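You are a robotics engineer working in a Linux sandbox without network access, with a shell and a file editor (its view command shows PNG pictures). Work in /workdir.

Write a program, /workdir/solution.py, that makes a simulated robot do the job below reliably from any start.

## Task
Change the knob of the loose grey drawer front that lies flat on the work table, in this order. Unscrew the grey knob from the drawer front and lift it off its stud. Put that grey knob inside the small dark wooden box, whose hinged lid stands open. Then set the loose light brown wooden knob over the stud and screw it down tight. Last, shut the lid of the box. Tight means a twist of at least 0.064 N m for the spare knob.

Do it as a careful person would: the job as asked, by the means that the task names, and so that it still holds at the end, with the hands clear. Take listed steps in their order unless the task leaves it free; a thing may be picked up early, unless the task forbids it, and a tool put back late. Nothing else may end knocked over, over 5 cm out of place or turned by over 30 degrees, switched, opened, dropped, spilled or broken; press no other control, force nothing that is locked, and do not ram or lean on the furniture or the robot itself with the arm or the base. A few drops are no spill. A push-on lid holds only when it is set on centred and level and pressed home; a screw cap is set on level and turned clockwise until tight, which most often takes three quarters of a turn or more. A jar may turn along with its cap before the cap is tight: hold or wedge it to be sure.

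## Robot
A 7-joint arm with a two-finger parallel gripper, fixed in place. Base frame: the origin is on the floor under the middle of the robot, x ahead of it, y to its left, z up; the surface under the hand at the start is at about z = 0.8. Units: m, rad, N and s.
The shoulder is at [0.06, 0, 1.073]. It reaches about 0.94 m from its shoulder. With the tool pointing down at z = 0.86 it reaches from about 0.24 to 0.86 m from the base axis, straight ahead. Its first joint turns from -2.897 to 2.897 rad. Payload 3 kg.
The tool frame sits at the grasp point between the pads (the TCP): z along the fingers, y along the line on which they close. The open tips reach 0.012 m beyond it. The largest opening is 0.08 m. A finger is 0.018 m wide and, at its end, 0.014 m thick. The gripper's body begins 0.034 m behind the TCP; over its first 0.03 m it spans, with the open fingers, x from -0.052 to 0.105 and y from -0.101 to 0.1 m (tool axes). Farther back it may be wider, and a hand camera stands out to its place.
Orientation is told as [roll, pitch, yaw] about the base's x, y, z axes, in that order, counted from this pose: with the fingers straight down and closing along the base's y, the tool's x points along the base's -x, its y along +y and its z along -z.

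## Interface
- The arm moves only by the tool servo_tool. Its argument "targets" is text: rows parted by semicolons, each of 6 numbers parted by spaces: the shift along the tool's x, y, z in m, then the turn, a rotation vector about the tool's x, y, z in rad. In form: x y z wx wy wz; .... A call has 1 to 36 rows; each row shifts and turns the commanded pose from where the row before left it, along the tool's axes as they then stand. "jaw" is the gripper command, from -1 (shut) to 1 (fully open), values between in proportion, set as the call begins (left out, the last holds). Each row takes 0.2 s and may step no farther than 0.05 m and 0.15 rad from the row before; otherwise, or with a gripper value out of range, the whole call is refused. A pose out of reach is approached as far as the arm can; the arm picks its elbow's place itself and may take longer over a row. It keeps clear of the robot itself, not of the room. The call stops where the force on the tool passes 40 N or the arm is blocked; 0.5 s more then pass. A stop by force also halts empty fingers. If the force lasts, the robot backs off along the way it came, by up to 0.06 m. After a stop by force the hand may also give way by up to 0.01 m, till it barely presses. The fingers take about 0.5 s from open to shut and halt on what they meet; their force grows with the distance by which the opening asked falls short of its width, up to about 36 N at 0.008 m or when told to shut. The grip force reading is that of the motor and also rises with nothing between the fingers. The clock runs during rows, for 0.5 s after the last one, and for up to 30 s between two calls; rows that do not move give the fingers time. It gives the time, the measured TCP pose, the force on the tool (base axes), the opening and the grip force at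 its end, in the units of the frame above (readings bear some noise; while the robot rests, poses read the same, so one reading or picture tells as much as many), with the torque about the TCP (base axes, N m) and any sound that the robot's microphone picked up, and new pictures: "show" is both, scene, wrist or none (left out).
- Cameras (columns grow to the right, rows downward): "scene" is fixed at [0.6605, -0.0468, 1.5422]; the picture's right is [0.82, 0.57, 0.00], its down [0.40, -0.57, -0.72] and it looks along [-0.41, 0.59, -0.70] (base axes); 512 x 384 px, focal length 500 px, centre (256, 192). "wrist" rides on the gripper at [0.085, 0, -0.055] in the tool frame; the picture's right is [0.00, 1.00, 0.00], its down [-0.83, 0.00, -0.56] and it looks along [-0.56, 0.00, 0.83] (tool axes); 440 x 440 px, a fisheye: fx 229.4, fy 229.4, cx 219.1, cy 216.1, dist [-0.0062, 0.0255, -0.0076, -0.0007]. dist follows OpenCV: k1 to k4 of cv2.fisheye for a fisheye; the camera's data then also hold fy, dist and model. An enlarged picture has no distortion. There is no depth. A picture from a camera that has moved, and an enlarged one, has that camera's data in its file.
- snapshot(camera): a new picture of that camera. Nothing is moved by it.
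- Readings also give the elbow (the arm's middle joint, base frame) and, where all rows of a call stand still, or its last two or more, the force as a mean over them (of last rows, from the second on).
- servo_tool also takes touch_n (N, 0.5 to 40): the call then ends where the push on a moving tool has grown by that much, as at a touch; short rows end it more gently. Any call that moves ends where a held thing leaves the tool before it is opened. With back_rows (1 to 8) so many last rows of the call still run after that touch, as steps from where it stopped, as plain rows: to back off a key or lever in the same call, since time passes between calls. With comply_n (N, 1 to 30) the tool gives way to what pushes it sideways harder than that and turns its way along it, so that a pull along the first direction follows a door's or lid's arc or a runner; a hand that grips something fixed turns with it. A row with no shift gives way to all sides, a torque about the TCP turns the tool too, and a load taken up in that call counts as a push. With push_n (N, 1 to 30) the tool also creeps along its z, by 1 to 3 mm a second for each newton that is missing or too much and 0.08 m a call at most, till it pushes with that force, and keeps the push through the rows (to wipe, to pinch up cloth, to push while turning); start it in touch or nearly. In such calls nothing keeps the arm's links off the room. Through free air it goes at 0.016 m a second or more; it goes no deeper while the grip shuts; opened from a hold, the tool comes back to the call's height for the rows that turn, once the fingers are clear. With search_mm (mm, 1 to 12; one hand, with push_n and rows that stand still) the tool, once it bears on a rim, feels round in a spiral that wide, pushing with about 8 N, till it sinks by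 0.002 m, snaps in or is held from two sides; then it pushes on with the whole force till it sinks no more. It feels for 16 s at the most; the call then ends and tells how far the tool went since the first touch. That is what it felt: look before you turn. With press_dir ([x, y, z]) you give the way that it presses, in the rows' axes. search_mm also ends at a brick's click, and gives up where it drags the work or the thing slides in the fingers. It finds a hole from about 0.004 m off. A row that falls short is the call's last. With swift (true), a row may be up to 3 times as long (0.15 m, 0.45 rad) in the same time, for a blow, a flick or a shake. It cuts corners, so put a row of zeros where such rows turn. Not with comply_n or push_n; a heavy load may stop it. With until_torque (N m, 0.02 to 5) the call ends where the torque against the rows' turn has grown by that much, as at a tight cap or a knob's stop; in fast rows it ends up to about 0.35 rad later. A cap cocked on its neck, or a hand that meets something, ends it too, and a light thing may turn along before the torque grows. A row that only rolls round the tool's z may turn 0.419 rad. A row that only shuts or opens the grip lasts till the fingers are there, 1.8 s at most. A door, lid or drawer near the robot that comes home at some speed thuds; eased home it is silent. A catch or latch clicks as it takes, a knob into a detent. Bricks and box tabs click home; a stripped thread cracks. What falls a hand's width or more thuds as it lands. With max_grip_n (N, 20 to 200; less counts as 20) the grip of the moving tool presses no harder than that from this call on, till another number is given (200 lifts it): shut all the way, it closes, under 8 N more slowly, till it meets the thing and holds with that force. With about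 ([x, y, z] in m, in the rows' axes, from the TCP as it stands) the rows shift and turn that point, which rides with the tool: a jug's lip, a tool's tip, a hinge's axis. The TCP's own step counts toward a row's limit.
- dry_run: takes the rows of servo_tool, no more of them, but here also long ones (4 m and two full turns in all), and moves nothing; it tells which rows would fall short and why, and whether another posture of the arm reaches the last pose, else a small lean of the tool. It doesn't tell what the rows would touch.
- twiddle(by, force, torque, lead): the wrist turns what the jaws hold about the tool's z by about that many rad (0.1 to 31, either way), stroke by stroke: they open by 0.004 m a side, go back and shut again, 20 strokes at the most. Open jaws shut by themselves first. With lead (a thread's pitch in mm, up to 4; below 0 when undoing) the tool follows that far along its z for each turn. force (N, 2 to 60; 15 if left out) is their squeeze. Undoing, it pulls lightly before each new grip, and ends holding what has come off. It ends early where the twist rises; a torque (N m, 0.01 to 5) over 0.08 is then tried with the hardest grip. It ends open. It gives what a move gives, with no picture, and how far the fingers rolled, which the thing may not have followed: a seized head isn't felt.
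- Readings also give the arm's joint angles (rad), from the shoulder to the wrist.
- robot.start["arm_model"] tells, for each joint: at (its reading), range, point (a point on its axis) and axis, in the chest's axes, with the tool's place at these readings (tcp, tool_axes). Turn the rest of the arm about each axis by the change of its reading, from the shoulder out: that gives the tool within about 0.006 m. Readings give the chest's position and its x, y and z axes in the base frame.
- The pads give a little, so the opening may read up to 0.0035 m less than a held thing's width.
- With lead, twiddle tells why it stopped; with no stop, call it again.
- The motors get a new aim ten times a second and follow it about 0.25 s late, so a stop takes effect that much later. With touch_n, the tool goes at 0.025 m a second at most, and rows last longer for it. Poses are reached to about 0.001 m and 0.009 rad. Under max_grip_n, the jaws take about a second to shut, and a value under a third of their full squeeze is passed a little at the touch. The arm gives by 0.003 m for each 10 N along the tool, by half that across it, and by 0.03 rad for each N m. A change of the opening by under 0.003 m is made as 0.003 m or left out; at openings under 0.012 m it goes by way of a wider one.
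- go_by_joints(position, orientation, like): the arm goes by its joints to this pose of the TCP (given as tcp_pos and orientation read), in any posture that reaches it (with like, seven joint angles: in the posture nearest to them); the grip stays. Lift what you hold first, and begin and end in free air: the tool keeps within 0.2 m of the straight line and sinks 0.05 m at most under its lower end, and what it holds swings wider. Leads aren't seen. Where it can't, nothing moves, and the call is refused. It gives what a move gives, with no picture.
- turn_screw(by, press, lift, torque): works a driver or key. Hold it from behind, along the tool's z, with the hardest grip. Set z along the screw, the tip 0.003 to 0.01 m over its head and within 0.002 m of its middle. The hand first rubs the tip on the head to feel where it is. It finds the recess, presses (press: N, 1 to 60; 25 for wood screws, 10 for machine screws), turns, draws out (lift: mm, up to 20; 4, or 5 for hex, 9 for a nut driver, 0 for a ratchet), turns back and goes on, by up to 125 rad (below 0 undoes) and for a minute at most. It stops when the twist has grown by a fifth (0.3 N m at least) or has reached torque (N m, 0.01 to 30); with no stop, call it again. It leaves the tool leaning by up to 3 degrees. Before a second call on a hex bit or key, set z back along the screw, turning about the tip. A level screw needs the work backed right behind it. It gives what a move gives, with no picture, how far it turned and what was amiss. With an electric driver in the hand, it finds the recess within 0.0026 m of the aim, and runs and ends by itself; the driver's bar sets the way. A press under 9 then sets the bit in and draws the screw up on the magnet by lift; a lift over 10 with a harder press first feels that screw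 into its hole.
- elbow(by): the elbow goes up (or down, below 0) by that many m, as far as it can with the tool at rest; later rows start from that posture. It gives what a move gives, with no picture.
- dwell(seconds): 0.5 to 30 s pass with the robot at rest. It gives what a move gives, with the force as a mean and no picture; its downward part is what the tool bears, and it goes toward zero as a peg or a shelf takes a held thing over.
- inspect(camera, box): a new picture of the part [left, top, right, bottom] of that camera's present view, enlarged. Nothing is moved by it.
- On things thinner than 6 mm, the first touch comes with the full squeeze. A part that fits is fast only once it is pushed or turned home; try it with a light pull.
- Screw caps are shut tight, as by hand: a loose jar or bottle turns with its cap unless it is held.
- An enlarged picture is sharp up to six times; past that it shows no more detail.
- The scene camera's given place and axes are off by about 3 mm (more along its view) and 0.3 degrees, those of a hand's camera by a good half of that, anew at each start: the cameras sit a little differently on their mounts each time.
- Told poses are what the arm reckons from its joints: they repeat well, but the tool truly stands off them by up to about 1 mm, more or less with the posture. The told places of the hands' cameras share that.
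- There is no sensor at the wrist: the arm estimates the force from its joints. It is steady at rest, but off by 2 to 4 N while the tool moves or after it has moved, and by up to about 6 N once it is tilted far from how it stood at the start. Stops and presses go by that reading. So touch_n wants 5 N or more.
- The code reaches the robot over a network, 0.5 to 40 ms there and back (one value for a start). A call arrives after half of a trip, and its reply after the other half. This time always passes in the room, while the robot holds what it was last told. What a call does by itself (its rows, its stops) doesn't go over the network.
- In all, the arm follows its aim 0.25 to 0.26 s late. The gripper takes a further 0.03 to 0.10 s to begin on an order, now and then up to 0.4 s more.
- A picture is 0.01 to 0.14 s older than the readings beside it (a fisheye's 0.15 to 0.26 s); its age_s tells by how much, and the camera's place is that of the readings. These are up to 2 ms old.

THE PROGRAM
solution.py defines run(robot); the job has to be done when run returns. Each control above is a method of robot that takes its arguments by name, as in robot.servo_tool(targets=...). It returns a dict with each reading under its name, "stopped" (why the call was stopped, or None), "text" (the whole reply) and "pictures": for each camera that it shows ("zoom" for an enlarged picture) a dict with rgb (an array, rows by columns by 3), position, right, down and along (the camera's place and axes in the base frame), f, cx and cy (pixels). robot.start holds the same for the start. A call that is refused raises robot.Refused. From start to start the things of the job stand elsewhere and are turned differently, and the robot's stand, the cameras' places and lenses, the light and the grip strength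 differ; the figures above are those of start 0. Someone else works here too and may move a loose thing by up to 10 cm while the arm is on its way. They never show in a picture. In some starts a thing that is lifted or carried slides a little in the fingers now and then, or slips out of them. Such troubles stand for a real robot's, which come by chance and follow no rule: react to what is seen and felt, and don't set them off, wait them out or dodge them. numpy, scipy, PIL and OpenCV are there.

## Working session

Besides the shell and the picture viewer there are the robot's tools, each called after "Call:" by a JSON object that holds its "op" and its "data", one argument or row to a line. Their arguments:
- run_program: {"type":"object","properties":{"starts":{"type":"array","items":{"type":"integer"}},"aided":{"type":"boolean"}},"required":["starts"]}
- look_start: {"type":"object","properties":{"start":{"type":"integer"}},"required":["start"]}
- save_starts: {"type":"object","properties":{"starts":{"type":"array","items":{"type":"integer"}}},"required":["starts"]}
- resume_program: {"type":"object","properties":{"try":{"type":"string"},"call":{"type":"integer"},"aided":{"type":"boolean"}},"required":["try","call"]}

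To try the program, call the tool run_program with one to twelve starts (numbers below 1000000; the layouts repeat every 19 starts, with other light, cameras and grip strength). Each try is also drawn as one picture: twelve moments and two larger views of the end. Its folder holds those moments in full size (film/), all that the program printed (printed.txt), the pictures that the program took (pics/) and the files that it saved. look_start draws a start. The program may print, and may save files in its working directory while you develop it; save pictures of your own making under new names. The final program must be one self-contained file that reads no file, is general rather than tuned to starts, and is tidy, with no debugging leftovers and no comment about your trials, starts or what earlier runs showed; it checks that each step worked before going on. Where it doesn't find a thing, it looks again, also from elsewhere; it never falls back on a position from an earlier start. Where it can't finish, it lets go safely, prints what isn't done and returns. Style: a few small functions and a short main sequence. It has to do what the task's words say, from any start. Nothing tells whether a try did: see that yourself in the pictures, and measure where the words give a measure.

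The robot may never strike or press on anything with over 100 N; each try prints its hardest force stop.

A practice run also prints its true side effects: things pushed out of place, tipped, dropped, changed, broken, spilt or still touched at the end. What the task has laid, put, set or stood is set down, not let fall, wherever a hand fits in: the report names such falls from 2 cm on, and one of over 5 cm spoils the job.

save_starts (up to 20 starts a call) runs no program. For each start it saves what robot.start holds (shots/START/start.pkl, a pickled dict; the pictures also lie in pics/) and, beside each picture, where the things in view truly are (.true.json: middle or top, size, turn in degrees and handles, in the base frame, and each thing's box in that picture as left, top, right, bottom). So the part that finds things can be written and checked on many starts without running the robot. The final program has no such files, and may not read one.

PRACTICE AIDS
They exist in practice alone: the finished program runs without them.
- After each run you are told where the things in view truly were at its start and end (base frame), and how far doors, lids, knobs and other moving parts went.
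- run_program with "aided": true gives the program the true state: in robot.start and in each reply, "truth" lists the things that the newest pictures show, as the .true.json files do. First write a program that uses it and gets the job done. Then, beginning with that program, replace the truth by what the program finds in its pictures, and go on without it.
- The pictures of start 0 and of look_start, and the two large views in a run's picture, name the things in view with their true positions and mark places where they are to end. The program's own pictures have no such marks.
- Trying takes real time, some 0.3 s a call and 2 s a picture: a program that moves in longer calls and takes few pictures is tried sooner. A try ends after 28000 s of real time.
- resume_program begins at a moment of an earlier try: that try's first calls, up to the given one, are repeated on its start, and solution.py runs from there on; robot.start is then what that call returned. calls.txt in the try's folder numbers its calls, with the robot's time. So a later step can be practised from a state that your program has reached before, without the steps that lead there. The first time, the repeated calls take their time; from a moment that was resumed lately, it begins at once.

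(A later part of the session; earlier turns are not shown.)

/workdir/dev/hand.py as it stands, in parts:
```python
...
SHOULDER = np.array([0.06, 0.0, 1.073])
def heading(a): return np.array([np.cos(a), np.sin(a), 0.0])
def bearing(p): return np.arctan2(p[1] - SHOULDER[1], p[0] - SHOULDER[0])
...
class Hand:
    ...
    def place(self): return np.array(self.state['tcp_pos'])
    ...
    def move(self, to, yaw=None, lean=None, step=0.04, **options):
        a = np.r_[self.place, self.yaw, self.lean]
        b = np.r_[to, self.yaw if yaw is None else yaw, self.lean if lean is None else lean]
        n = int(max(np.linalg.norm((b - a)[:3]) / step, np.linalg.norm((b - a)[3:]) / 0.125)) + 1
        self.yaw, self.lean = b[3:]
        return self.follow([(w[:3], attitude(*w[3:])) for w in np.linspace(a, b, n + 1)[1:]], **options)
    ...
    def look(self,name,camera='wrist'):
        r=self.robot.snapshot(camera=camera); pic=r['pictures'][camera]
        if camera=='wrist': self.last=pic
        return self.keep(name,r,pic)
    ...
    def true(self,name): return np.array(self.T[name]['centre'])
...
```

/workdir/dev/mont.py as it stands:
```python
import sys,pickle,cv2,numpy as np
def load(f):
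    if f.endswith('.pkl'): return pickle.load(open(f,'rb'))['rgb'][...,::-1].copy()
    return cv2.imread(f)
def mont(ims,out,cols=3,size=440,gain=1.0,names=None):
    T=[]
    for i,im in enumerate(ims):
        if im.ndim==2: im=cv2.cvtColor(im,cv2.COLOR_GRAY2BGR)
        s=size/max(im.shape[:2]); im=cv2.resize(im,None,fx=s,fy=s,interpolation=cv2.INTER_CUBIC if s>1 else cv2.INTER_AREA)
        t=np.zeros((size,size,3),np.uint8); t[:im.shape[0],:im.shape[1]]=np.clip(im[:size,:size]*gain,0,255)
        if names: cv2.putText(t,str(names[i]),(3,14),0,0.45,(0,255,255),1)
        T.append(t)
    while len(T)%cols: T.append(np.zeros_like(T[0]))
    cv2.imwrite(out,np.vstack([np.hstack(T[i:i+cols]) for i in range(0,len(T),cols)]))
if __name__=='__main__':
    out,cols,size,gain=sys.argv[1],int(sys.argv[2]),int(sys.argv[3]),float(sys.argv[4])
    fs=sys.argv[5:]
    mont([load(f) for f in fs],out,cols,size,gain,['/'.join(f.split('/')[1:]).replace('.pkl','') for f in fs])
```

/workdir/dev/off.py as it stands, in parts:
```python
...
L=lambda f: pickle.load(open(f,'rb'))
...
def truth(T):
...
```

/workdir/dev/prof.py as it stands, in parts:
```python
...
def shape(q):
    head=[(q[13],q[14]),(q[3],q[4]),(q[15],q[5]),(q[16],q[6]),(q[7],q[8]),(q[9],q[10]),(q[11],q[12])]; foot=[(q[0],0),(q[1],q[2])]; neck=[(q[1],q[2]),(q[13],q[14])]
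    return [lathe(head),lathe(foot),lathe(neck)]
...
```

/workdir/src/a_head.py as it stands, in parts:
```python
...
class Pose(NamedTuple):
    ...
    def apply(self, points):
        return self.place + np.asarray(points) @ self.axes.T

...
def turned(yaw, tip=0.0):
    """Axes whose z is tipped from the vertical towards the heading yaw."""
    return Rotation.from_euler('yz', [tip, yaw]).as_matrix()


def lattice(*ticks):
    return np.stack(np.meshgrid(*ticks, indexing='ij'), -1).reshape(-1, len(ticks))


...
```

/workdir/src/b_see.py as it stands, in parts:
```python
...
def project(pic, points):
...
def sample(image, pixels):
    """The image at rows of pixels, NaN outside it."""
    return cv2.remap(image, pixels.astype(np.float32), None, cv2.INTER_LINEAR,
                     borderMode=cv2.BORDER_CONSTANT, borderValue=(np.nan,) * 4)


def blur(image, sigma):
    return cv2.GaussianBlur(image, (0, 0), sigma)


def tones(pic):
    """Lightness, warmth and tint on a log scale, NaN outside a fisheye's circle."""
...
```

Call:
{"op": "run_program", "data": {
  "starts": [2,6,7,13,15,18],
  "aided": true
}}

```text
start 2: the program ran to its end; ended at 24 s after 16 calls; force stops 0; side effects: none; picture: runs/013_start2/film.png
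truly, at the start (base frame, m): spare drawer front middle [0.216, 0.619, 0.82], turned 135.0 degrees; wooden knob middle [0.216, 0.619, 0.845], turned 135.0 degrees; keepsake box middle [0.444, 0.496, 0.837], turned 172.0 degrees; keepsake box lid middle [0.435, 0.431, 0.925], turned to 100.0 degrees (shut 0.0, open 100.0); wood chip middle [0.482, 0.268, 0.802], turned 62.0 degrees; pine offcut middle [0.626, 0.202, 0.809], turned 135.0 degrees
truly, at the end (base frame, m): spare drawer front middle [0.216, 0.619, 0.82], turned 135.0 degrees; wooden knob middle [0.216, 0.619, 0.845], turned 135.0 degrees; keepsake box middle [0.444, 0.496, 0.837], turned 172.0 degrees; keepsake box lid middle [0.435, 0.431, 0.925], turned to 100.0 degrees (shut 0.0, open 100.0); linen spray bottle trigger middle [0.459, 0.742, 0.98], turned to -0.0 degrees (shut 0.0, open 20.0); surface cleaner bottle trigger middle [0.554, 0.808, 1.025], turned to -0.0 degrees (shut 0.0, open 20.0); desk fan vanes middle [0.37, 0.929, 1.065], turned to 0.0 degrees (shut 0.0, open 180.0); linen spray bottle middle [0.481, 0.764, 0.912], turned 45.0 degrees; spare knob middle [0.403, 0.658, 0.817], turned 45.0 degrees; surface cleaner bottle middle [0.58, 0.834, 0.935], turned 45.0 degrees
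truly, parts that move: keepsake box lid turns from 0 (shut) to 100 (open) degrees: 100 at the start, 100 to 100 on the way, 100 at the end; linen spray bottle trigger turns from 0 (shut) to 20 (open) degrees: -0 at the start, -0 to -0 on the way, -0 at the end; surface cleaner bottle trigger turns from 0 (shut) to 20 (open) degrees: -0 at the start, -0 to -0 on the way, -0 at the end; sander switch slides from 0 (shut) to 14 (open) mm: 0 at the start, 0 to 0 on the way, 0 at the end; desk fan vanes turns from 0 (shut) to 180 (open) degrees: 0 at the start, 0 to 0 on the way, 0 at the end

start 6: the program ran to its end; ended at 24 s after 16 calls; force stops 0; side effects: none; picture: runs/013_start6/film.png
truly, at the start (base frame, m): spare drawer front middle [0.251, 0.654, 0.82], turned 135.0 degrees; wooden knob middle [0.251, 0.654, 0.845], turned 135.0 degrees; keepsake box middle [0.528, 0.564, 0.837], turned 101.0 degrees; keepsake box lid middle [0.463, 0.552, 0.925], turned to 100.0 degrees (shut 0.0, open 100.0)
truly, at the end (base frame, m): spare drawer front middle [0.251, 0.654, 0.82], turned 135.0 degrees; wooden knob middle [0.251, 0.654, 0.845], turned 135.0 degrees; keepsake box middle [0.528, 0.564, 0.837], turned 101.0 degrees; keepsake box lid middle [0.463, 0.552, 0.925], turned to 100.0 degrees (shut 0.0, open 100.0); linen spray bottle trigger middle [0.495, 0.777, 0.98], turned to -0.0 degrees (shut 0.0, open 20.0); surface cleaner bottle trigger middle [0.589, 0.844, 1.025], turned to -0.0 degrees (shut 0.0, open 20.0); spare knob middle [0.439, 0.693, 0.817], turned 45.0 degrees; desk fan vanes middle [0.406, 0.964, 1.065], turned to 0.0 degrees (shut 0.0, open 180.0); linen spray bottle middle [0.516, 0.799, 0.912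], turned 45.0 degrees
truly, parts that move: keepsake box lid turns from 0 (shut) to 100 (open) degrees: 100 at the start, 100 to 100 on the way, 100 at the end; linen spray bottle trigger turns from 0 (shut) to 20 (open) degrees: -0 at the start, -0 to -0 on the way, -0 at the end; surface cleaner bottle trigger turns from 0 (shut) to 20 (open) degrees: -0 at the start, -0 to -0 on the way, -0 at the end; sander switch slides from 0 (shut) to 14 (open) mm: 0 at the start, 0 to 0 on the way, 0 at the end; desk fan vanes turns from 0 (shut) to 180 (open) degrees: 0 at the start, 0 to 0 on the way, 0 at the end

start 7: the program ran to its end; ended at 24 s after 16 calls; force stops 0; side effects: none; picture: runs/013_start7/film.png
truly, at the start (base frame, m): spare drawer front middle [0.59, 0.285, 0.82], turned 90.0 degrees; wooden knob middle [0.59, 0.285, 0.845], turned 90.0 degrees; keepsake box middle [0.558, -0.059, 0.837], turned -100.0 degrees; keepsake box lid middle [0.623, -0.07, 0.925], turned to 100.0 degrees (shut 0.0, open 100.0); pine offcut middle [0.585, -0.3, 0.809], turned 90.0 degrees; sanding block middle [0.74, -0.19, 0.815], turned 95.0 degrees
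truly, at the end (base frame, m): spare drawer front middle [0.59, 0.285, 0.82], turned 90.0 degrees; wooden knob middle [0.59, 0.285, 0.845], turned 90.0 degrees; keepsake box middle [0.558, -0.059, 0.837], turned -100.0 degrees; keepsake box lid middle [0.623, -0.07, 0.925], turned to 100.0 degrees (shut 0.0, open 100.0); linen spray bottle trigger middle [0.849, 0.2, 0.98], turned to -0.0 degrees (shut 0.0, open 20.0); surface cleaner bottle trigger middle [0.963, 0.18, 1.025], turned to -0.0 degrees (shut 0.0, open 20.0); desk fan vanes middle [0.918, 0.395, 1.065], turned to 0.0 degrees (shut 0.0, open 180.0); linen spray bottle middle [0.88, 0.2, 0.912], turned 0.0 degrees; spare knob middle [0.75, 0.18, 0.817], turned 0.0 degrees; surface cleaner bottle middle [1.0, 0.18, 0.935], turned 0.0 degrees; desk fan middle [0.96, 0.395, 0.999], turned -90.0 degrees; cleaning sponge middle [0.75, 0.39, 0.816]
truly, parts that move: keepsake box lid turns from 0 (shut) to 100 (open) degrees: 100 at the start, 100 to 100 on the way, 100 at the end; linen spray bottle trigger turns from 0 (shut) to 20 (open) degrees: -0 at the start, -0 to -0 on the way, -0 at the end; surface cleaner bottle trigger turns from 0 (shut) to 20 (open) degrees: -0 at the start, -0 to -0 on the way, -0 at the end; desk fan vanes turns from 0 (shut) to 180 (open) degrees: 0 at the start, 0 to 0 on the way, 0 at the end; sander switch slides from 0 (shut) to 14 (open) mm: 0 at the start, 0 to 0 on the way, 0 at the end; desk fan speed dial turns from 0 (shut) to 120 (open) degrees: 0 at the start, 0 to 0 on the way, 0 at the end

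start 13: the program ran to its end; ended at 24 s after 16 calls; force stops 0; side effects: none; picture: runs/013_start13/film.png
truly, at the start (base frame, m): spare drawer front middle [0.287, 0.619, 0.82], turned 135.0 degrees; wooden knob middle [0.287, 0.619, 0.845], turned 135.0 degrees; keepsake box middle [0.514, 0.469, 0.837], turned 67.0 degrees; keepsake box lid middle [0.453, 0.495, 0.925], turned to 100.0 degrees (shut 0.0, open 100.0); wood chip middle [0.553, 0.268, 0.802], turned 62.0 degrees; spare knob middle [0.474, 0.658, 0.817], turned 45.0 degrees; linen spray bottle trigger middle [0.53, 0.742, 0.98], turned to -0.0 degrees (shut 0.0, open 20.0)
truly, at the end (base frame, m): spare drawer front middle [0.287, 0.619, 0.82], turned 135.0 degrees; wooden knob middle [0.287, 0.619, 0.845], turned 135.0 degrees; keepsake box middle [0.514, 0.469, 0.837], turned 67.0 degrees; keepsake box lid middle [0.453, 0.495, 0.925], turned to 100.0 degrees (shut 0.0, open 100.0); linen spray bottle trigger middle [0.53, 0.742, 0.98], turned to -0.0 degrees (shut 0.0, open 20.0); surface cleaner bottle trigger middle [0.625, 0.808, 1.025], turned to -0.0 degrees (shut 0.0, open 20.0); desk fan vanes middle [0.441, 0.929, 1.065], turned to 0.0 degrees (shut 0.0, open 180.0); linen spray bottle middle [0.552, 0.764, 0.912], turned 45.0 degrees; spare knob middle [0.474, 0.658, 0.817], turned 45.0 degrees
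truly, parts that move: keepsake box lid turns from 0 (shut) to 100 (open) degrees: 100 at the start, 100 to 100 on the way, 100 at the end; linen spray bottle trigger turns from 0 (shut) to 20 (open) degrees: -0 at the start, -0 to -0 on the way, -0 at the end; surface cleaner bottle trigger turns from 0 (shut) to 20 (open) degrees: -0 at the start, -0 to -0 on the way, -0 at the end; sander switch slides from 0 (shut) to 14 (open) mm: 0 at the start, 0 to 0 on the way, 0 at the end; desk fan vanes turns from 0 (shut) to 180 (open) degrees: 0 at the start, 0 to 0 on the way, 0 at the end

start 15: the program ran to its end; ended at 25 s after 16 calls; force stops 0; side effects: none; picture: runs/013_start15/film.png
truly, at the start (base frame, m): spare drawer front middle [0.251, 0.583, 0.82], turned 135.0 degrees; wooden knob middle [0.251, 0.583, 0.845], turned 135.0 degrees; keepsake box middle [0.475, 0.475, 0.837], turned -119.0 degrees; keepsake box lid middle [0.533, 0.443, 0.925], turned to 100.0 degrees (shut 0.0, open 100.0); linen spray bottle trigger middle [0.495, 0.707, 0.98], turned to -0.0 degrees (shut 0.0, open 20.0); spare knob middle [0.439, 0.622, 0.817], turned 45.0 degrees
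truly, at the end (base frame, m): spare drawer front middle [0.251, 0.583, 0.82], turned 135.0 degrees; wooden knob middle [0.251, 0.583, 0.845], turned 135.0 degrees; keepsake box middle [0.475, 0.475, 0.837], turned -119.0 degrees; keepsake box lid middle [0.533, 0.443, 0.925], turned to 100.0 degrees (shut 0.0, open 100.0); linen spray bottle trigger middle [0.495, 0.707, 0.98], turned to -0.0 degrees (shut 0.0, open 20.0); surface cleaner bottle trigger middle [0.589, 0.773, 1.025], turned to -0.0 degrees (shut 0.0, open 20.0); desk fan vanes middle [0.406, 0.893, 1.065], turned to 0.0 degrees (shut 0.0, open 180.0); linen spray bottle middle [0.516, 0.728, 0.912], turned 45.0 degrees; spare knob middle [0.439, 0.622, 0.817], turned 45.0 degrees; surface cleaner bottle middle [0.615, 0.799, 0.935], turned 45.0 degrees; desk fan middle [0.435, 0.923, 0.999], turned -45.0 degrees; cleaning sponge middle [0.29, 0.771, 0.816]
truly, parts that move: keepsake box lid turns from 0 (shut) to 100 (open) degrees: 100 at the start, 100 to 100 on the way, 100 at the end; linen spray bottle trigger turns from 0 (shut) to 20 (open) degrees: -0 at the start, -0 to -0 on the way, -0 at the end; surface cleaner bottle trigger turns from 0 (shut) to 20 (open) degrees: -0 at the start, -0 to -0 on the way, -0 at the end; desk fan vanes turns from 0 (shut) to 180 (open) degrees: 0 at the start, 0 to 0 on the way, 0 at the end; sander switch slides from 0 (shut) to 14 (open) mm: 0 at the start, 0 to 0 on the way, 0 at the end; desk fan speed dial turns from 0 (shut) to 120 (open) degrees: 0 at the start, 0 to 0 on the way, 0 at the end

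start 18: the program ran to its end; ended at 24 s after 16 calls; force stops 0; side effects: none; picture: runs/013_start18/film.png
truly, at the start (base frame, m): spare drawer front middle [0.287, 0.689, 0.82], turned 135.0 degrees; wooden knob middle [0.287, 0.689, 0.845], turned 135.0 degrees; keepsake box middle [0.539, 0.502, 0.837], turned 117.0 degrees; keepsake box lid middle [0.48, 0.472, 0.925], turned to 100.0 degrees (shut 0.0, open 100.0)
truly, at the end (base frame, m): spare drawer front middle [0.287, 0.689, 0.82], turned 135.0 degrees; wooden knob middle [0.287, 0.689, 0.845], turned 135.0 degrees; keepsake box middle [0.539, 0.502, 0.837], turned 117.0 degrees; keepsake box lid middle [0.48, 0.472, 0.925], turned to 100.0 degrees (shut 0.0, open 100.0); linen spray bottle trigger middle [0.53, 0.813, 0.98], turned to -0.0 degrees (shut 0.0, open 20.0); surface cleaner bottle trigger middle [0.625, 0.879, 1.025], turned to -0.0 degrees (shut 0.0, open 20.0); spare knob middle [0.474, 0.728, 0.817], turned 45.0 degrees; linen spray bottle middle [0.552, 0.834, 0.912], turned 45.0 degrees; desk fan vanes middle [0.441, 0.999, 1.065], turned to 0.0 degrees (shut 0.0, open 180.0)
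truly, parts that move: keepsake box lid turns from 0 (shut) to 100 (open) degrees: 100 at the start, 100 to 100 on the way, 100 at the end; linen spray bottle trigger turns from 0 (shut) to 20 (open) degrees: -0 at the start, -0 to -0 on the way, -0 at the end; sander switch slides from 0 (shut) to 14 (open) mm: 0 at the start, 0 to 0 on the way, 0 at the end; surface cleaner bottle trigger turns from 0 (shut) to 20 (open) degrees: -0 at the start, -0 to -0 on the way, -0 at the end; desk fan vanes turns from 0 (shut) to 180 (open) degrees: 0 at the start, 0 to 0 on the way, 0 at the end
```

```bash
cd /workdir; python3 dev/mont.py pics/m.png 4 400 1.4 runs/013_start6/{s0,v0,v1,v2,v3,v4,v5,v6}.pkl runs/013_start7/{s0,v1,v2,v3}.pkl
```

```text
(no output)
```

View /workdir/pics/m.png

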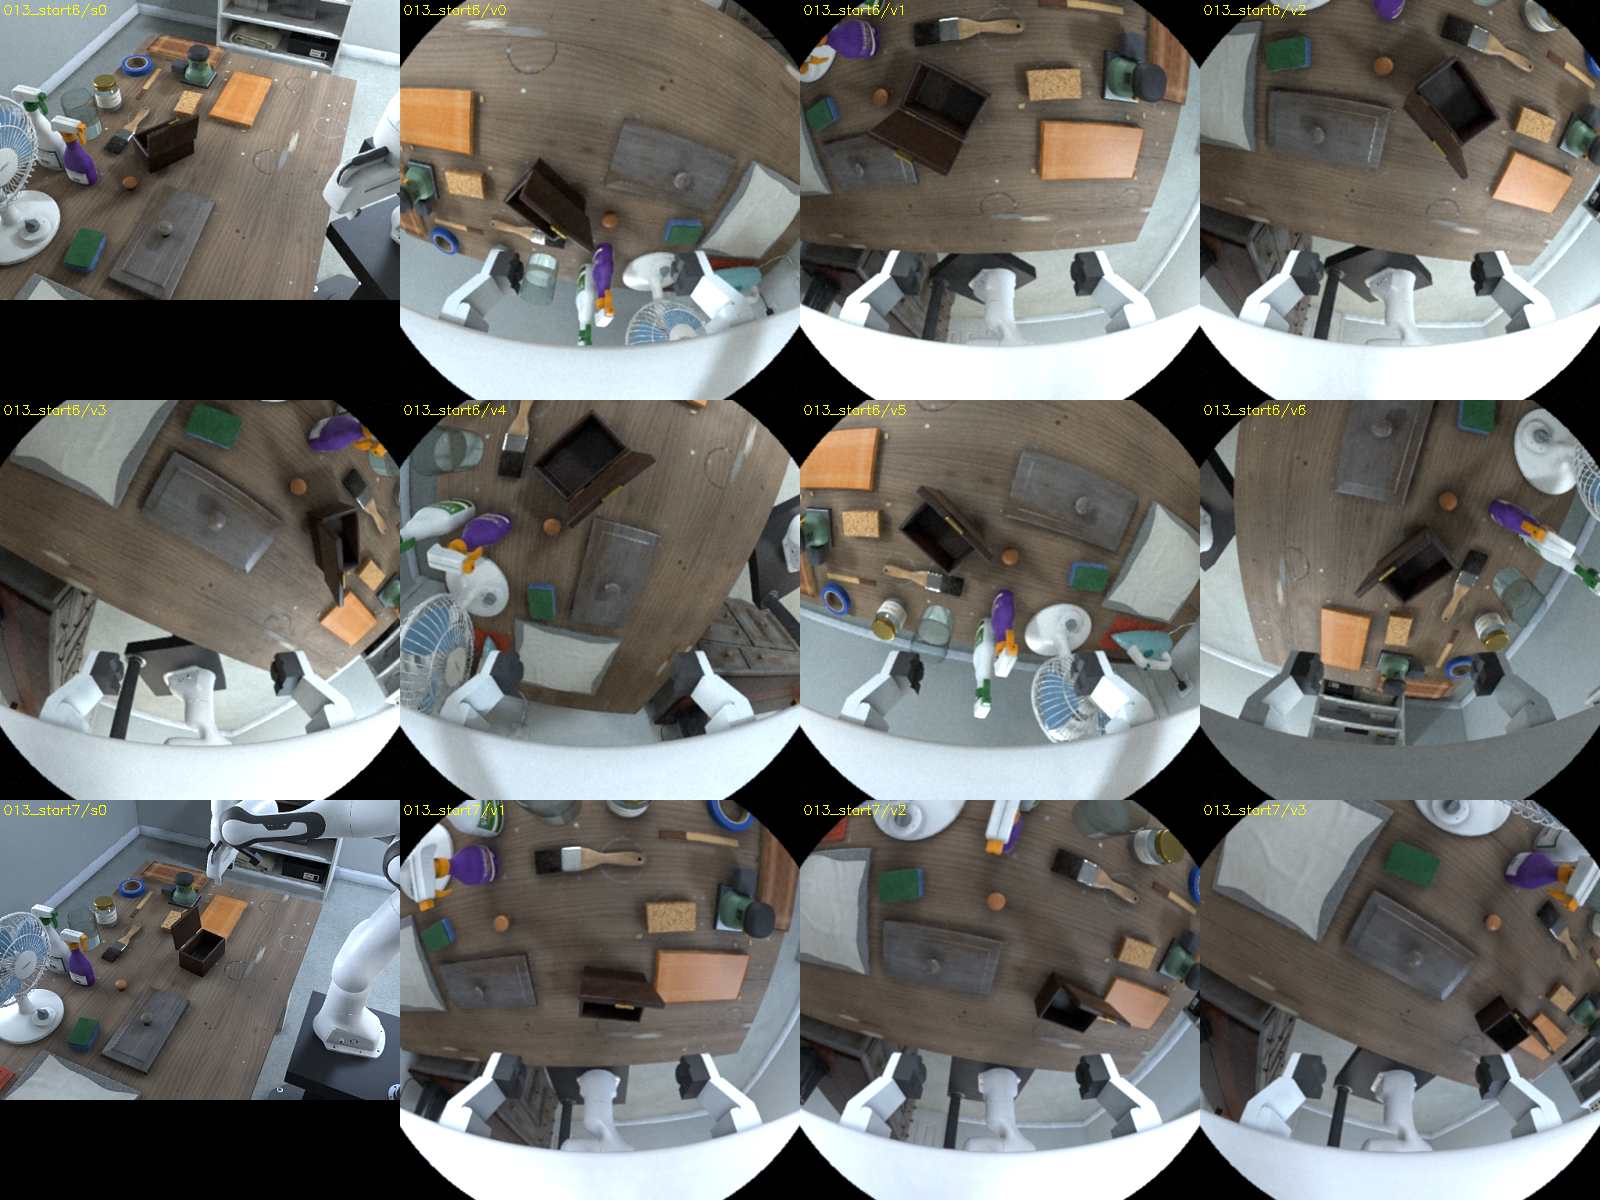

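```bash
cd /workdir; cat > dev/s1.py <<'E'
LOG=open('log.txt','w')
import builtins
def print(*a): builtins.print(*a,file=LOG,flush=True)
def run(robot):
    h=Hand(robot)
    h.look('s0','scene')
    b=bearing(h.true('wooden knob')); c=bearing(h.true('keepsake box'))
    h.move([*h.place[:2],1.25])
    B=np.linspace(b,c,3)
    for i,(r,a,l,z) in enumerate([(.6,a,0,1.25) for a in B]+[(.77,a,-.4,1.25) for a in B[::-1]]):
        h.move(SHOULDER*[1,1,0]+r*heading(a)+[0,0,z],a+np.pi,l,settle=2,jaw=1); h.look(f'v{i}')
E
cat dev/hand.py dev/s1.py > solution.py
```

```text
(no output)
```

Call:
{"op": "run_program", "data": {
  "starts": [2,6,7,13,15,18],
  "aided": true
}}

```text
start 2: the program ran to its end; ended at 18 s after 15 calls; force stops 0; side effects: none; picture: runs/014_start2/film.png
truly, at the start (base frame, m): spare drawer front middle [0.216, 0.619, 0.82], turned 135.0 degrees; wooden knob middle [0.216, 0.619, 0.845], turned 135.0 degrees; keepsake box middle [0.444, 0.496, 0.837], turned 172.0 degrees; keepsake box lid middle [0.435, 0.431, 0.925], turned to 100.0 degrees (shut 0.0, open 100.0); wood chip middle [0.482, 0.268, 0.802], turned 62.0 degrees; pine offcut middle [0.626, 0.202, 0.809], turned 135.0 degrees
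truly, at the end (base frame, m): spare drawer front middle [0.216, 0.619, 0.82], turned 135.0 degrees; wooden knob middle [0.216, 0.619, 0.845], turned 135.0 degrees; keepsake box middle [0.444, 0.496, 0.837], turned 172.0 degrees; keepsake box lid middle [0.435, 0.431, 0.925], turned to 100.0 degrees (shut 0.0, open 100.0); desk fan vanes middle [0.37, 0.929, 1.065], turned to 0.0 degrees (shut 0.0, open 180.0); linen spray bottle trigger middle [0.459, 0.742, 0.98], turned to -0.0 degrees (shut 0.0, open 20.0); surface cleaner bottle trigger middle [0.554, 0.808, 1.025], turned to -0.0 degrees (shut 0.0, open 20.0); desk fan middle [0.399, 0.958, 0.999], turned -45.0 degrees; linen spray bottle middle [0.481, 0.764, 0.912], turned 45.0 degrees; cleaning sponge middle [0.255, 0.806, 0.816]; desk fan speed dial middle [0.35, 0.908, 0.847], turned to 0.0 degrees (shut 0.0, open 120.0)
truly, parts that move: keepsake box lid turns from 0 (shut) to 100 (open) degrees: 100 at the start, 100 to 100 on the way, 100 at the end; linen spray bottle trigger turns from 0 (shut) to 20 (open) degrees: -0 at the start, -0 to -0 on the way, -0 at the end; surface cleaner bottle trigger turns from 0 (shut) to 20 (open) degrees: -0 at the start, -0 to -0 on the way, -0 at the end; desk fan vanes turns from 0 (shut) to 180 (open) degrees: 0 at the start, 0 to 0 on the way, 0 at the end; desk fan speed dial turns from 0 (shut) to 120 (open) degrees: 0 at the start, 0 to 0 on the way, 0 at the end

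start 6: the program ran to its end; ended at 19 s after 15 calls; force stops 0; side effects: none; picture: runs/014_start6/film.png
truly, at the start (base frame, m): spare drawer front middle [0.251, 0.654, 0.82], turned 135.0 degrees; wooden knob middle [0.251, 0.654, 0.845], turned 135.0 degrees; keepsake box middle [0.528, 0.564, 0.837], turned 101.0 degrees; keepsake box lid middle [0.463, 0.552, 0.925], turned to 100.0 degrees (shut 0.0, open 100.0)
truly, at the end (base frame, m): spare drawer front middle [0.251, 0.654, 0.82], turned 135.0 degrees; wooden knob middle [0.251, 0.654, 0.845], turned 135.0 degrees; keepsake box middle [0.528, 0.564, 0.837], turned 101.0 degrees; keepsake box lid middle [0.463, 0.552, 0.925], turned to 100.0 degrees (shut 0.0, open 100.0); desk fan vanes middle [0.406, 0.964, 1.065], turned to 0.0 degrees (shut 0.0, open 180.0); linen spray bottle trigger middle [0.495, 0.777, 0.98], turned to -0.0 degrees (shut 0.0, open 20.0); surface cleaner bottle trigger middle [0.589, 0.844, 1.025], turned to -0.0 degrees (shut 0.0, open 20.0); linen spray bottle middle [0.516, 0.799, 0.912], turned 45.0 degrees; cleaning sponge middle [0.29, 0.841, 0.816]
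truly, parts that move: keepsake box lid turns from 0 (shut) to 100 (open) degrees: 100 at the start, 100 to 100 on the way, 100 at the end; linen spray bottle trigger turns from 0 (shut) to 20 (open) degrees: -0 at the start, -0 to -0 on the way, -0 at the end; surface cleaner bottle trigger turns from 0 (shut) to 20 (open) degrees: -0 at the start, -0 to -0 on the way, -0 at the end; desk fan vanes turns from 0 (shut) to 180 (open) degrees: 0 at the start, 0 to 0 on the way, 0 at the end

start 7: the program ran to its end; ended at 18 s after 14 calls; force stops 0; side effects: none; picture: runs/014_start7/film.png
truly, at the start (base frame, m): spare drawer front middle [0.59, 0.285, 0.82], turned 90.0 degrees; wooden knob middle [0.59, 0.285, 0.845], turned 90.0 degrees; keepsake box middle [0.558, -0.059, 0.837], turned -100.0 degrees; keepsake box lid middle [0.623, -0.07, 0.925], turned to 100.0 degrees (shut 0.0, open 100.0); pine offcut middle [0.585, -0.3, 0.809], turned 90.0 degrees; sanding block middle [0.74, -0.19, 0.815], turned 95.0 degrees
truly, at the end (base frame, m): spare drawer front middle [0.59, 0.285, 0.82], turned 90.0 degrees; wooden knob middle [0.59, 0.285, 0.845], turned 90.0 degrees; keepsake box middle [0.558, -0.059, 0.837], turned -100.0 degrees; keepsake box lid middle [0.623, -0.07, 0.925], turned to 100.0 degrees (shut 0.0, open 100.0); desk fan vanes middle [0.918, 0.395, 1.065], turned to 0.0 degrees (shut 0.0, open 180.0); linen spray bottle trigger middle [0.849, 0.2, 0.98], turned to -0.0 degrees (shut 0.0, open 20.0); surface cleaner bottle trigger middle [0.963, 0.18, 1.025], turned to -0.0 degrees (shut 0.0, open 20.0); desk fan middle [0.96, 0.395, 0.999], turned -90.0 degrees; linen spray bottle middle [0.88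, 0.2, 0.912], turned 0.0 degrees; desk fan speed dial middle [0.89, 0.395, 0.847], turned to 0.0 degrees (shut 0.0, open 120.0); cleaning sponge middle [0.75, 0.39, 0.816]
truly, parts that move: keepsake box lid turns from 0 (shut) to 100 (open) degrees: 100 at the start, 100 to 100 on the way, 100 at the end; linen spray bottle trigger turns from 0 (shut) to 20 (open) degrees: -0 at the start, -0 to -0 on the way, -0 at the end; desk fan vanes turns from 0 (shut) to 180 (open) degrees: 0 at the start, 0 to 0 on the way, 0 at the end; surface cleaner bottle trigger turns from 0 (shut) to 20 (open) degrees: -0 at the start, -0 to -0 on the way, -0 at the end; desk fan speed dial turns from 0 (shut) to 120 (open) degrees: 0 at the start, 0 to 0 on the way, 0 at the end

start 13: the program ran to its end; ended at 19 s after 15 calls; force stops 0; side effects: none; picture: runs/014_start13/film.png
truly, at the start (base frame, m): spare drawer front middle [0.287, 0.619, 0.82], turned 135.0 degrees; wooden knob middle [0.287, 0.619, 0.845], turned 135.0 degrees; keepsake box middle [0.514, 0.469, 0.837], turned 67.0 degrees; keepsake box lid middle [0.453, 0.495, 0.925], turned to 100.0 degrees (shut 0.0, open 100.0); wood chip middle [0.553, 0.268, 0.802], turned 62.0 degrees; spare knob middle [0.474, 0.658, 0.817], turned 45.0 degrees; linen spray bottle trigger middle [0.53, 0.742, 0.98], turned to -0.0 degrees (shut 0.0, open 20.0)
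truly, at the end (base frame, m): spare drawer front middle [0.287, 0.619, 0.82], turned 135.0 degrees; wooden knob middle [0.287, 0.619, 0.845], turned 135.0 degrees; keepsake box middle [0.514, 0.469, 0.837], turned 67.0 degrees; keepsake box lid middle [0.453, 0.495, 0.925], turned to 100.0 degrees (shut 0.0, open 100.0); desk fan vanes middle [0.441, 0.929, 1.065], turned to 0.0 degrees (shut 0.0, open 180.0); linen spray bottle trigger middle [0.53, 0.742, 0.98], turned to -0.0 degrees (shut 0.0, open 20.0); surface cleaner bottle trigger middle [0.625, 0.808, 1.025], turned to -0.0 degrees (shut 0.0, open 20.0); linen spray bottle middle [0.552, 0.764, 0.912], turned 45.0 degrees; desk fan middle [0.47, 0.958, 0.999], turned -45.0 degrees; cleaning sponge middle [0.325, 0.806, 0.816]
truly, parts that move: keepsake box lid turns from 0 (shut) to 100 (open) degrees: 100 at the start, 100 to 100 on the way, 100 at the end; linen spray bottle trigger turns from 0 (shut) to 20 (open) degrees: -0 at the start, -0 to -0 on the way, -0 at the end; desk fan vanes turns from 0 (shut) to 180 (open) degrees: 0 at the start, 0 to 0 on the way, 0 at the end; surface cleaner bottle trigger turns from 0 (shut) to 20 (open) degrees: -0 at the start, -0 to -0 on the way, -0 at the end

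start 15: the program ran to its end; ended at 19 s after 15 calls; force stops 0; side effects: none; picture: runs/014_start15/film.png
truly, at the start (base frame, m): spare drawer front middle [0.251, 0.583, 0.82], turned 135.0 degrees; wooden knob middle [0.251, 0.583, 0.845], turned 135.0 degrees; keepsake box middle [0.475, 0.475, 0.837], turned -119.0 degrees; keepsake box lid middle [0.533, 0.443, 0.925], turned to 100.0 degrees (shut 0.0, open 100.0); linen spray bottle trigger middle [0.495, 0.707, 0.98], turned to -0.0 degrees (shut 0.0, open 20.0); spare knob middle [0.439, 0.622, 0.817], turned 45.0 degrees
truly, at the end (base frame, m): spare drawer front middle [0.251, 0.583, 0.82], turned 135.0 degrees; wooden knob middle [0.251, 0.583, 0.845], turned 135.0 degrees; keepsake box middle [0.475, 0.475, 0.837], turned -119.0 degrees; keepsake box lid middle [0.533, 0.443, 0.925], turned to 100.0 degrees (shut 0.0, open 100.0); desk fan vanes middle [0.406, 0.893, 1.065], turned to 0.0 degrees (shut 0.0, open 180.0); linen spray bottle trigger middle [0.495, 0.707, 0.98], turned to -0.0 degrees (shut 0.0, open 20.0); surface cleaner bottle trigger middle [0.589, 0.773, 1.025], turned to -0.0 degrees (shut 0.0, open 20.0); desk fan middle [0.435, 0.923, 0.999], turned -45.0 degrees; linen spray bottle middle [0.516, 0.728, 0.912], turned 45.0 degrees; desk fan speed dial middle [0.385, 0.873, 0.847], turned to 0.0 degrees (shut 0.0, open 120.0); cleaning sponge middle [0.29, 0.771, 0.816]
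truly, parts that move: keepsake box lid turns from 0 (shut) to 100 (open) degrees: 100 at the start, 100 to 100 on the way, 100 at the end; linen spray bottle trigger turns from 0 (shut) to 20 (open) degrees: -0 at the start, -0 to -0 on the way, -0 at the end; desk fan vanes turns from 0 (shut) to 180 (open) degrees: 0 at the start, 0 to 0 on the way, 0 at the end; surface cleaner bottle trigger turns from 0 (shut) to 20 (open) degrees: -0 at the start, -0 to -0 on the way, -0 at the end; desk fan speed dial turns from 0 (shut) to 120 (open) degrees: 0 at the start, 0 to 0 on the way, 0 at the end

start 18: the program ran to its end; ended at 19 s after 15 calls; force stops 0; side effects: none; picture: runs/014_start18/film.png
truly, at the start (base frame, m): spare drawer front middle [0.287, 0.689, 0.82], turned 135.0 degrees; wooden knob middle [0.287, 0.689, 0.845], turned 135.0 degrees; keepsake box middle [0.539, 0.502, 0.837], turned 117.0 degrees; keepsake box lid middle [0.48, 0.472, 0.925], turned to 100.0 degrees (shut 0.0, open 100.0)
truly, at the end (base frame, m): spare drawer front middle [0.287, 0.689, 0.82], turned 135.0 degrees; wooden knob middle [0.287, 0.689, 0.845], turned 135.0 degrees; keepsake box middle [0.539, 0.502, 0.837], turned 117.0 degrees; keepsake box lid middle [0.48, 0.472, 0.925], turned to 100.0 degrees (shut 0.0, open 100.0); desk fan vanes middle [0.441, 0.999, 1.065], turned to 0.0 degrees (shut 0.0, open 180.0); linen spray bottle trigger middle [0.53, 0.813, 0.98], turned to -0.0 degrees (shut 0.0, open 20.0); surface cleaner bottle trigger middle [0.625, 0.879, 1.025], turned to -0.0 degrees (shut 0.0, open 20.0)
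truly, parts that move: keepsake box lid turns from 0 (shut) to 100 (open) degrees: 100 at the start, 100 to 100 on the way, 100 at the end; linen spray bottle trigger turns from 0 (shut) to 20 (open) degrees: -0 at the start, -0 to -0 on the way, -0 at the end; surface cleaner bottle trigger turns from 0 (shut) to 20 (open) degrees: -0 at the start, -0 to -0 on the way, -0 at the end; desk fan vanes turns from 0 (shut) to 180 (open) degrees: 0 at the start, 0 to 0 on the way, 0 at the end
```

```bash
cd /workdir; python3 dev/mont.py pics/m.png 6 280 1.4 runs/014_start{6,7,18}/v?.pkl; grep -o "tcp_pos[^|]*|[^|]*" runs/014_start6/log.txt
```

```text
tcp_pos: [-0.0172, 0.3945, 1.2497] | orientation: [0.002, 0.0, 0.0] 
tcp_pos: [0.2282, 0.5764, 1.2507] | orientation: [0.002, -0.003, -1.852] 
tcp_pos: [0.2276, 0.576, 1.2499] | orientation: [0.002, -0.004, -1.855] 
tcp_pos: [0.3422, 0.5301, 1.2502] | orientation: [0.0, 0.005, -2.054] 
tcp_pos: [0.4427, 0.4616, 1.2493] | orientation: [-0.005, -0.003, -2.265] 
tcp_pos: [0.5514, 0.5918, 1.2496] | orientation: [0.0, 0.402, -2.266] 
tcp_pos: [0.4213, 0.6806, 1.2502] | orientation: [0.007, 0.396, -2.058] 
tcp_pos: [0.2755, 0.7381, 1.2504] | orientation: [-0.001, 0.403, -1.852] 
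```

View /workdir/pics/m.png

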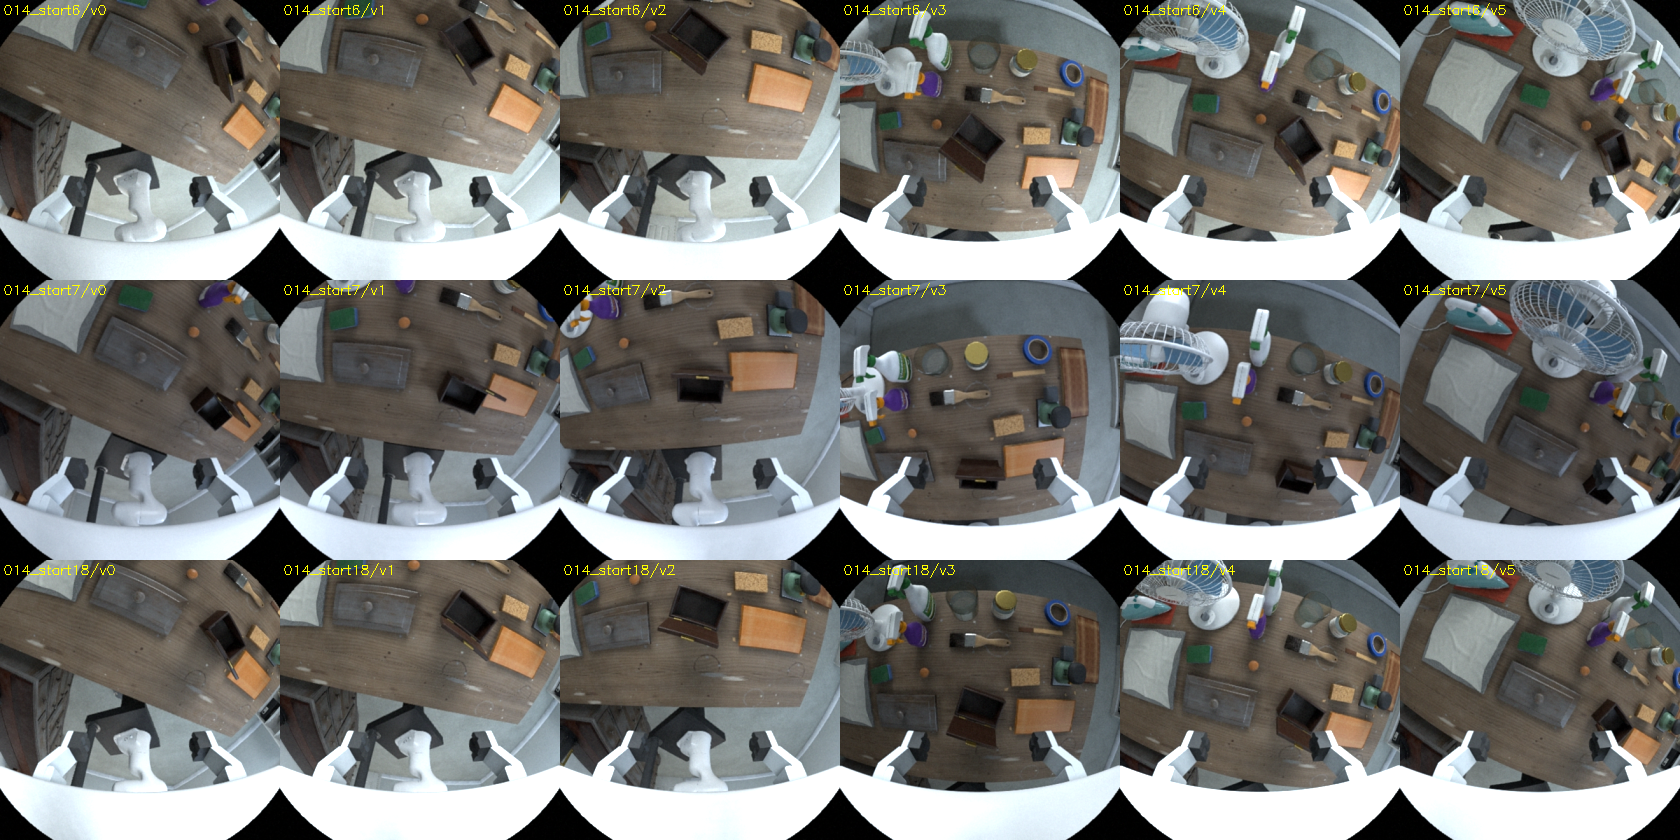

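```bash
cd /workdir/dev; cat > o12.py <<'E'
from off import *
warnings.simplefilter('ignore')
exec(open('/workdir/src/c_plan.py').read())
def bare(pic,C):
    T=blur(pic['tones'],.7)
    P=C*[1,1,0]+lattice(np.arange(-.2,.2,.01),np.arange(-.2,.2,.01),[TABLE])
    T[int(pic['cy']+.22*pic['f']):]=np.nan
    ref=np.nanmedian(sample(T,project(pic,P[None]))[0],0); l,w,t=np.moveaxis(T-ref,2,0)
    m=((l<.5)&(abs(t)<.12)&(w>-.45)&(w<.3)).astype(np.float32); m=cv2.morphologyEx(m,cv2.MORPH_OPEN,np.ones((3,3)))
    return m
ims=[];ims2=[]
for s in(2,6,7,13,15,18):
    T=L(f'../runs/014_start{s}/v5.pkl')['truth']; tr=truth(T); C=(tr['front'].place+tr['box'].place)/2; Z=np.arange(.82,1.22,.01)
    g=np.arange(-.5,.5,.01); V=lattice(g+C[0],g+C[1],Z).reshape(len(g),-1,3); f=np.zeros(V.shape[:2])
    t=time.time()
    for k in range(6):
        p=L(f'../runs/014_start{s}/v{k}.pkl'); p['tones']=tones(p); m=bare(p,C); f+=np.nan_to_num(sample(m,project(p,V)))
        if k in(1,4): ims2.append(np.uint8(p['rgb'][...,::-1]*np.where(m[...,None]>.5,[.5,1,.5],1)))
    occ=(f<.9).reshape(len(g),len(g),-1); print(time.time()-t)
    b=T['linen spray bottle'] if 'linen spray bottle' in T else None
    for zi in(5,10,16,22):
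        im=cv2.cvtColor(cv2.resize(np.uint8(occ[:,::-1,zi].T*200),None,fx=3,fy=3,interpolation=cv2.INTER_NEAREST),cv2.COLOR_GRAY2BGR)
        px=lambda P:((P-C)[:,:2]*[300,-300]+150).astype(np.int32)
        if b: Bo=Pose(np.array(b['centre']),turned(np.radians(b['yaw']))); cv2.polylines(im,[px(Bo.apply(lattice((-.05,.05),(-.026,.026),[0])))[[0,1,3,2]]],1,(0,0,255))
        cv2.polylines(im,[px(tr['front'].apply(FRONT[0]))[[0,2,6,4]]],1,(255,0,0)); cv2.polylines(im,[px(tr['box'].apply(OPEN_BOX[0]))[[0,2,6,4]]],1,(255,255,0))
        if 'spare' in tr: cv2.circle(im,tuple(map(int,px(tr['spare'].place[None])[0])),31,(0,255,0))
        ims.append(im)
mont(ims[:16],'../pics/m.png',4,300); mont(ims2[:8],'../pics/m2.png',4,380,1.3)
E
python3 o12.py
```

```text
0.19044089317321777
0.16948413848876953
0.1622145175933838
0.15896821022033691
0.1670677661895752
0.15865015983581543
```

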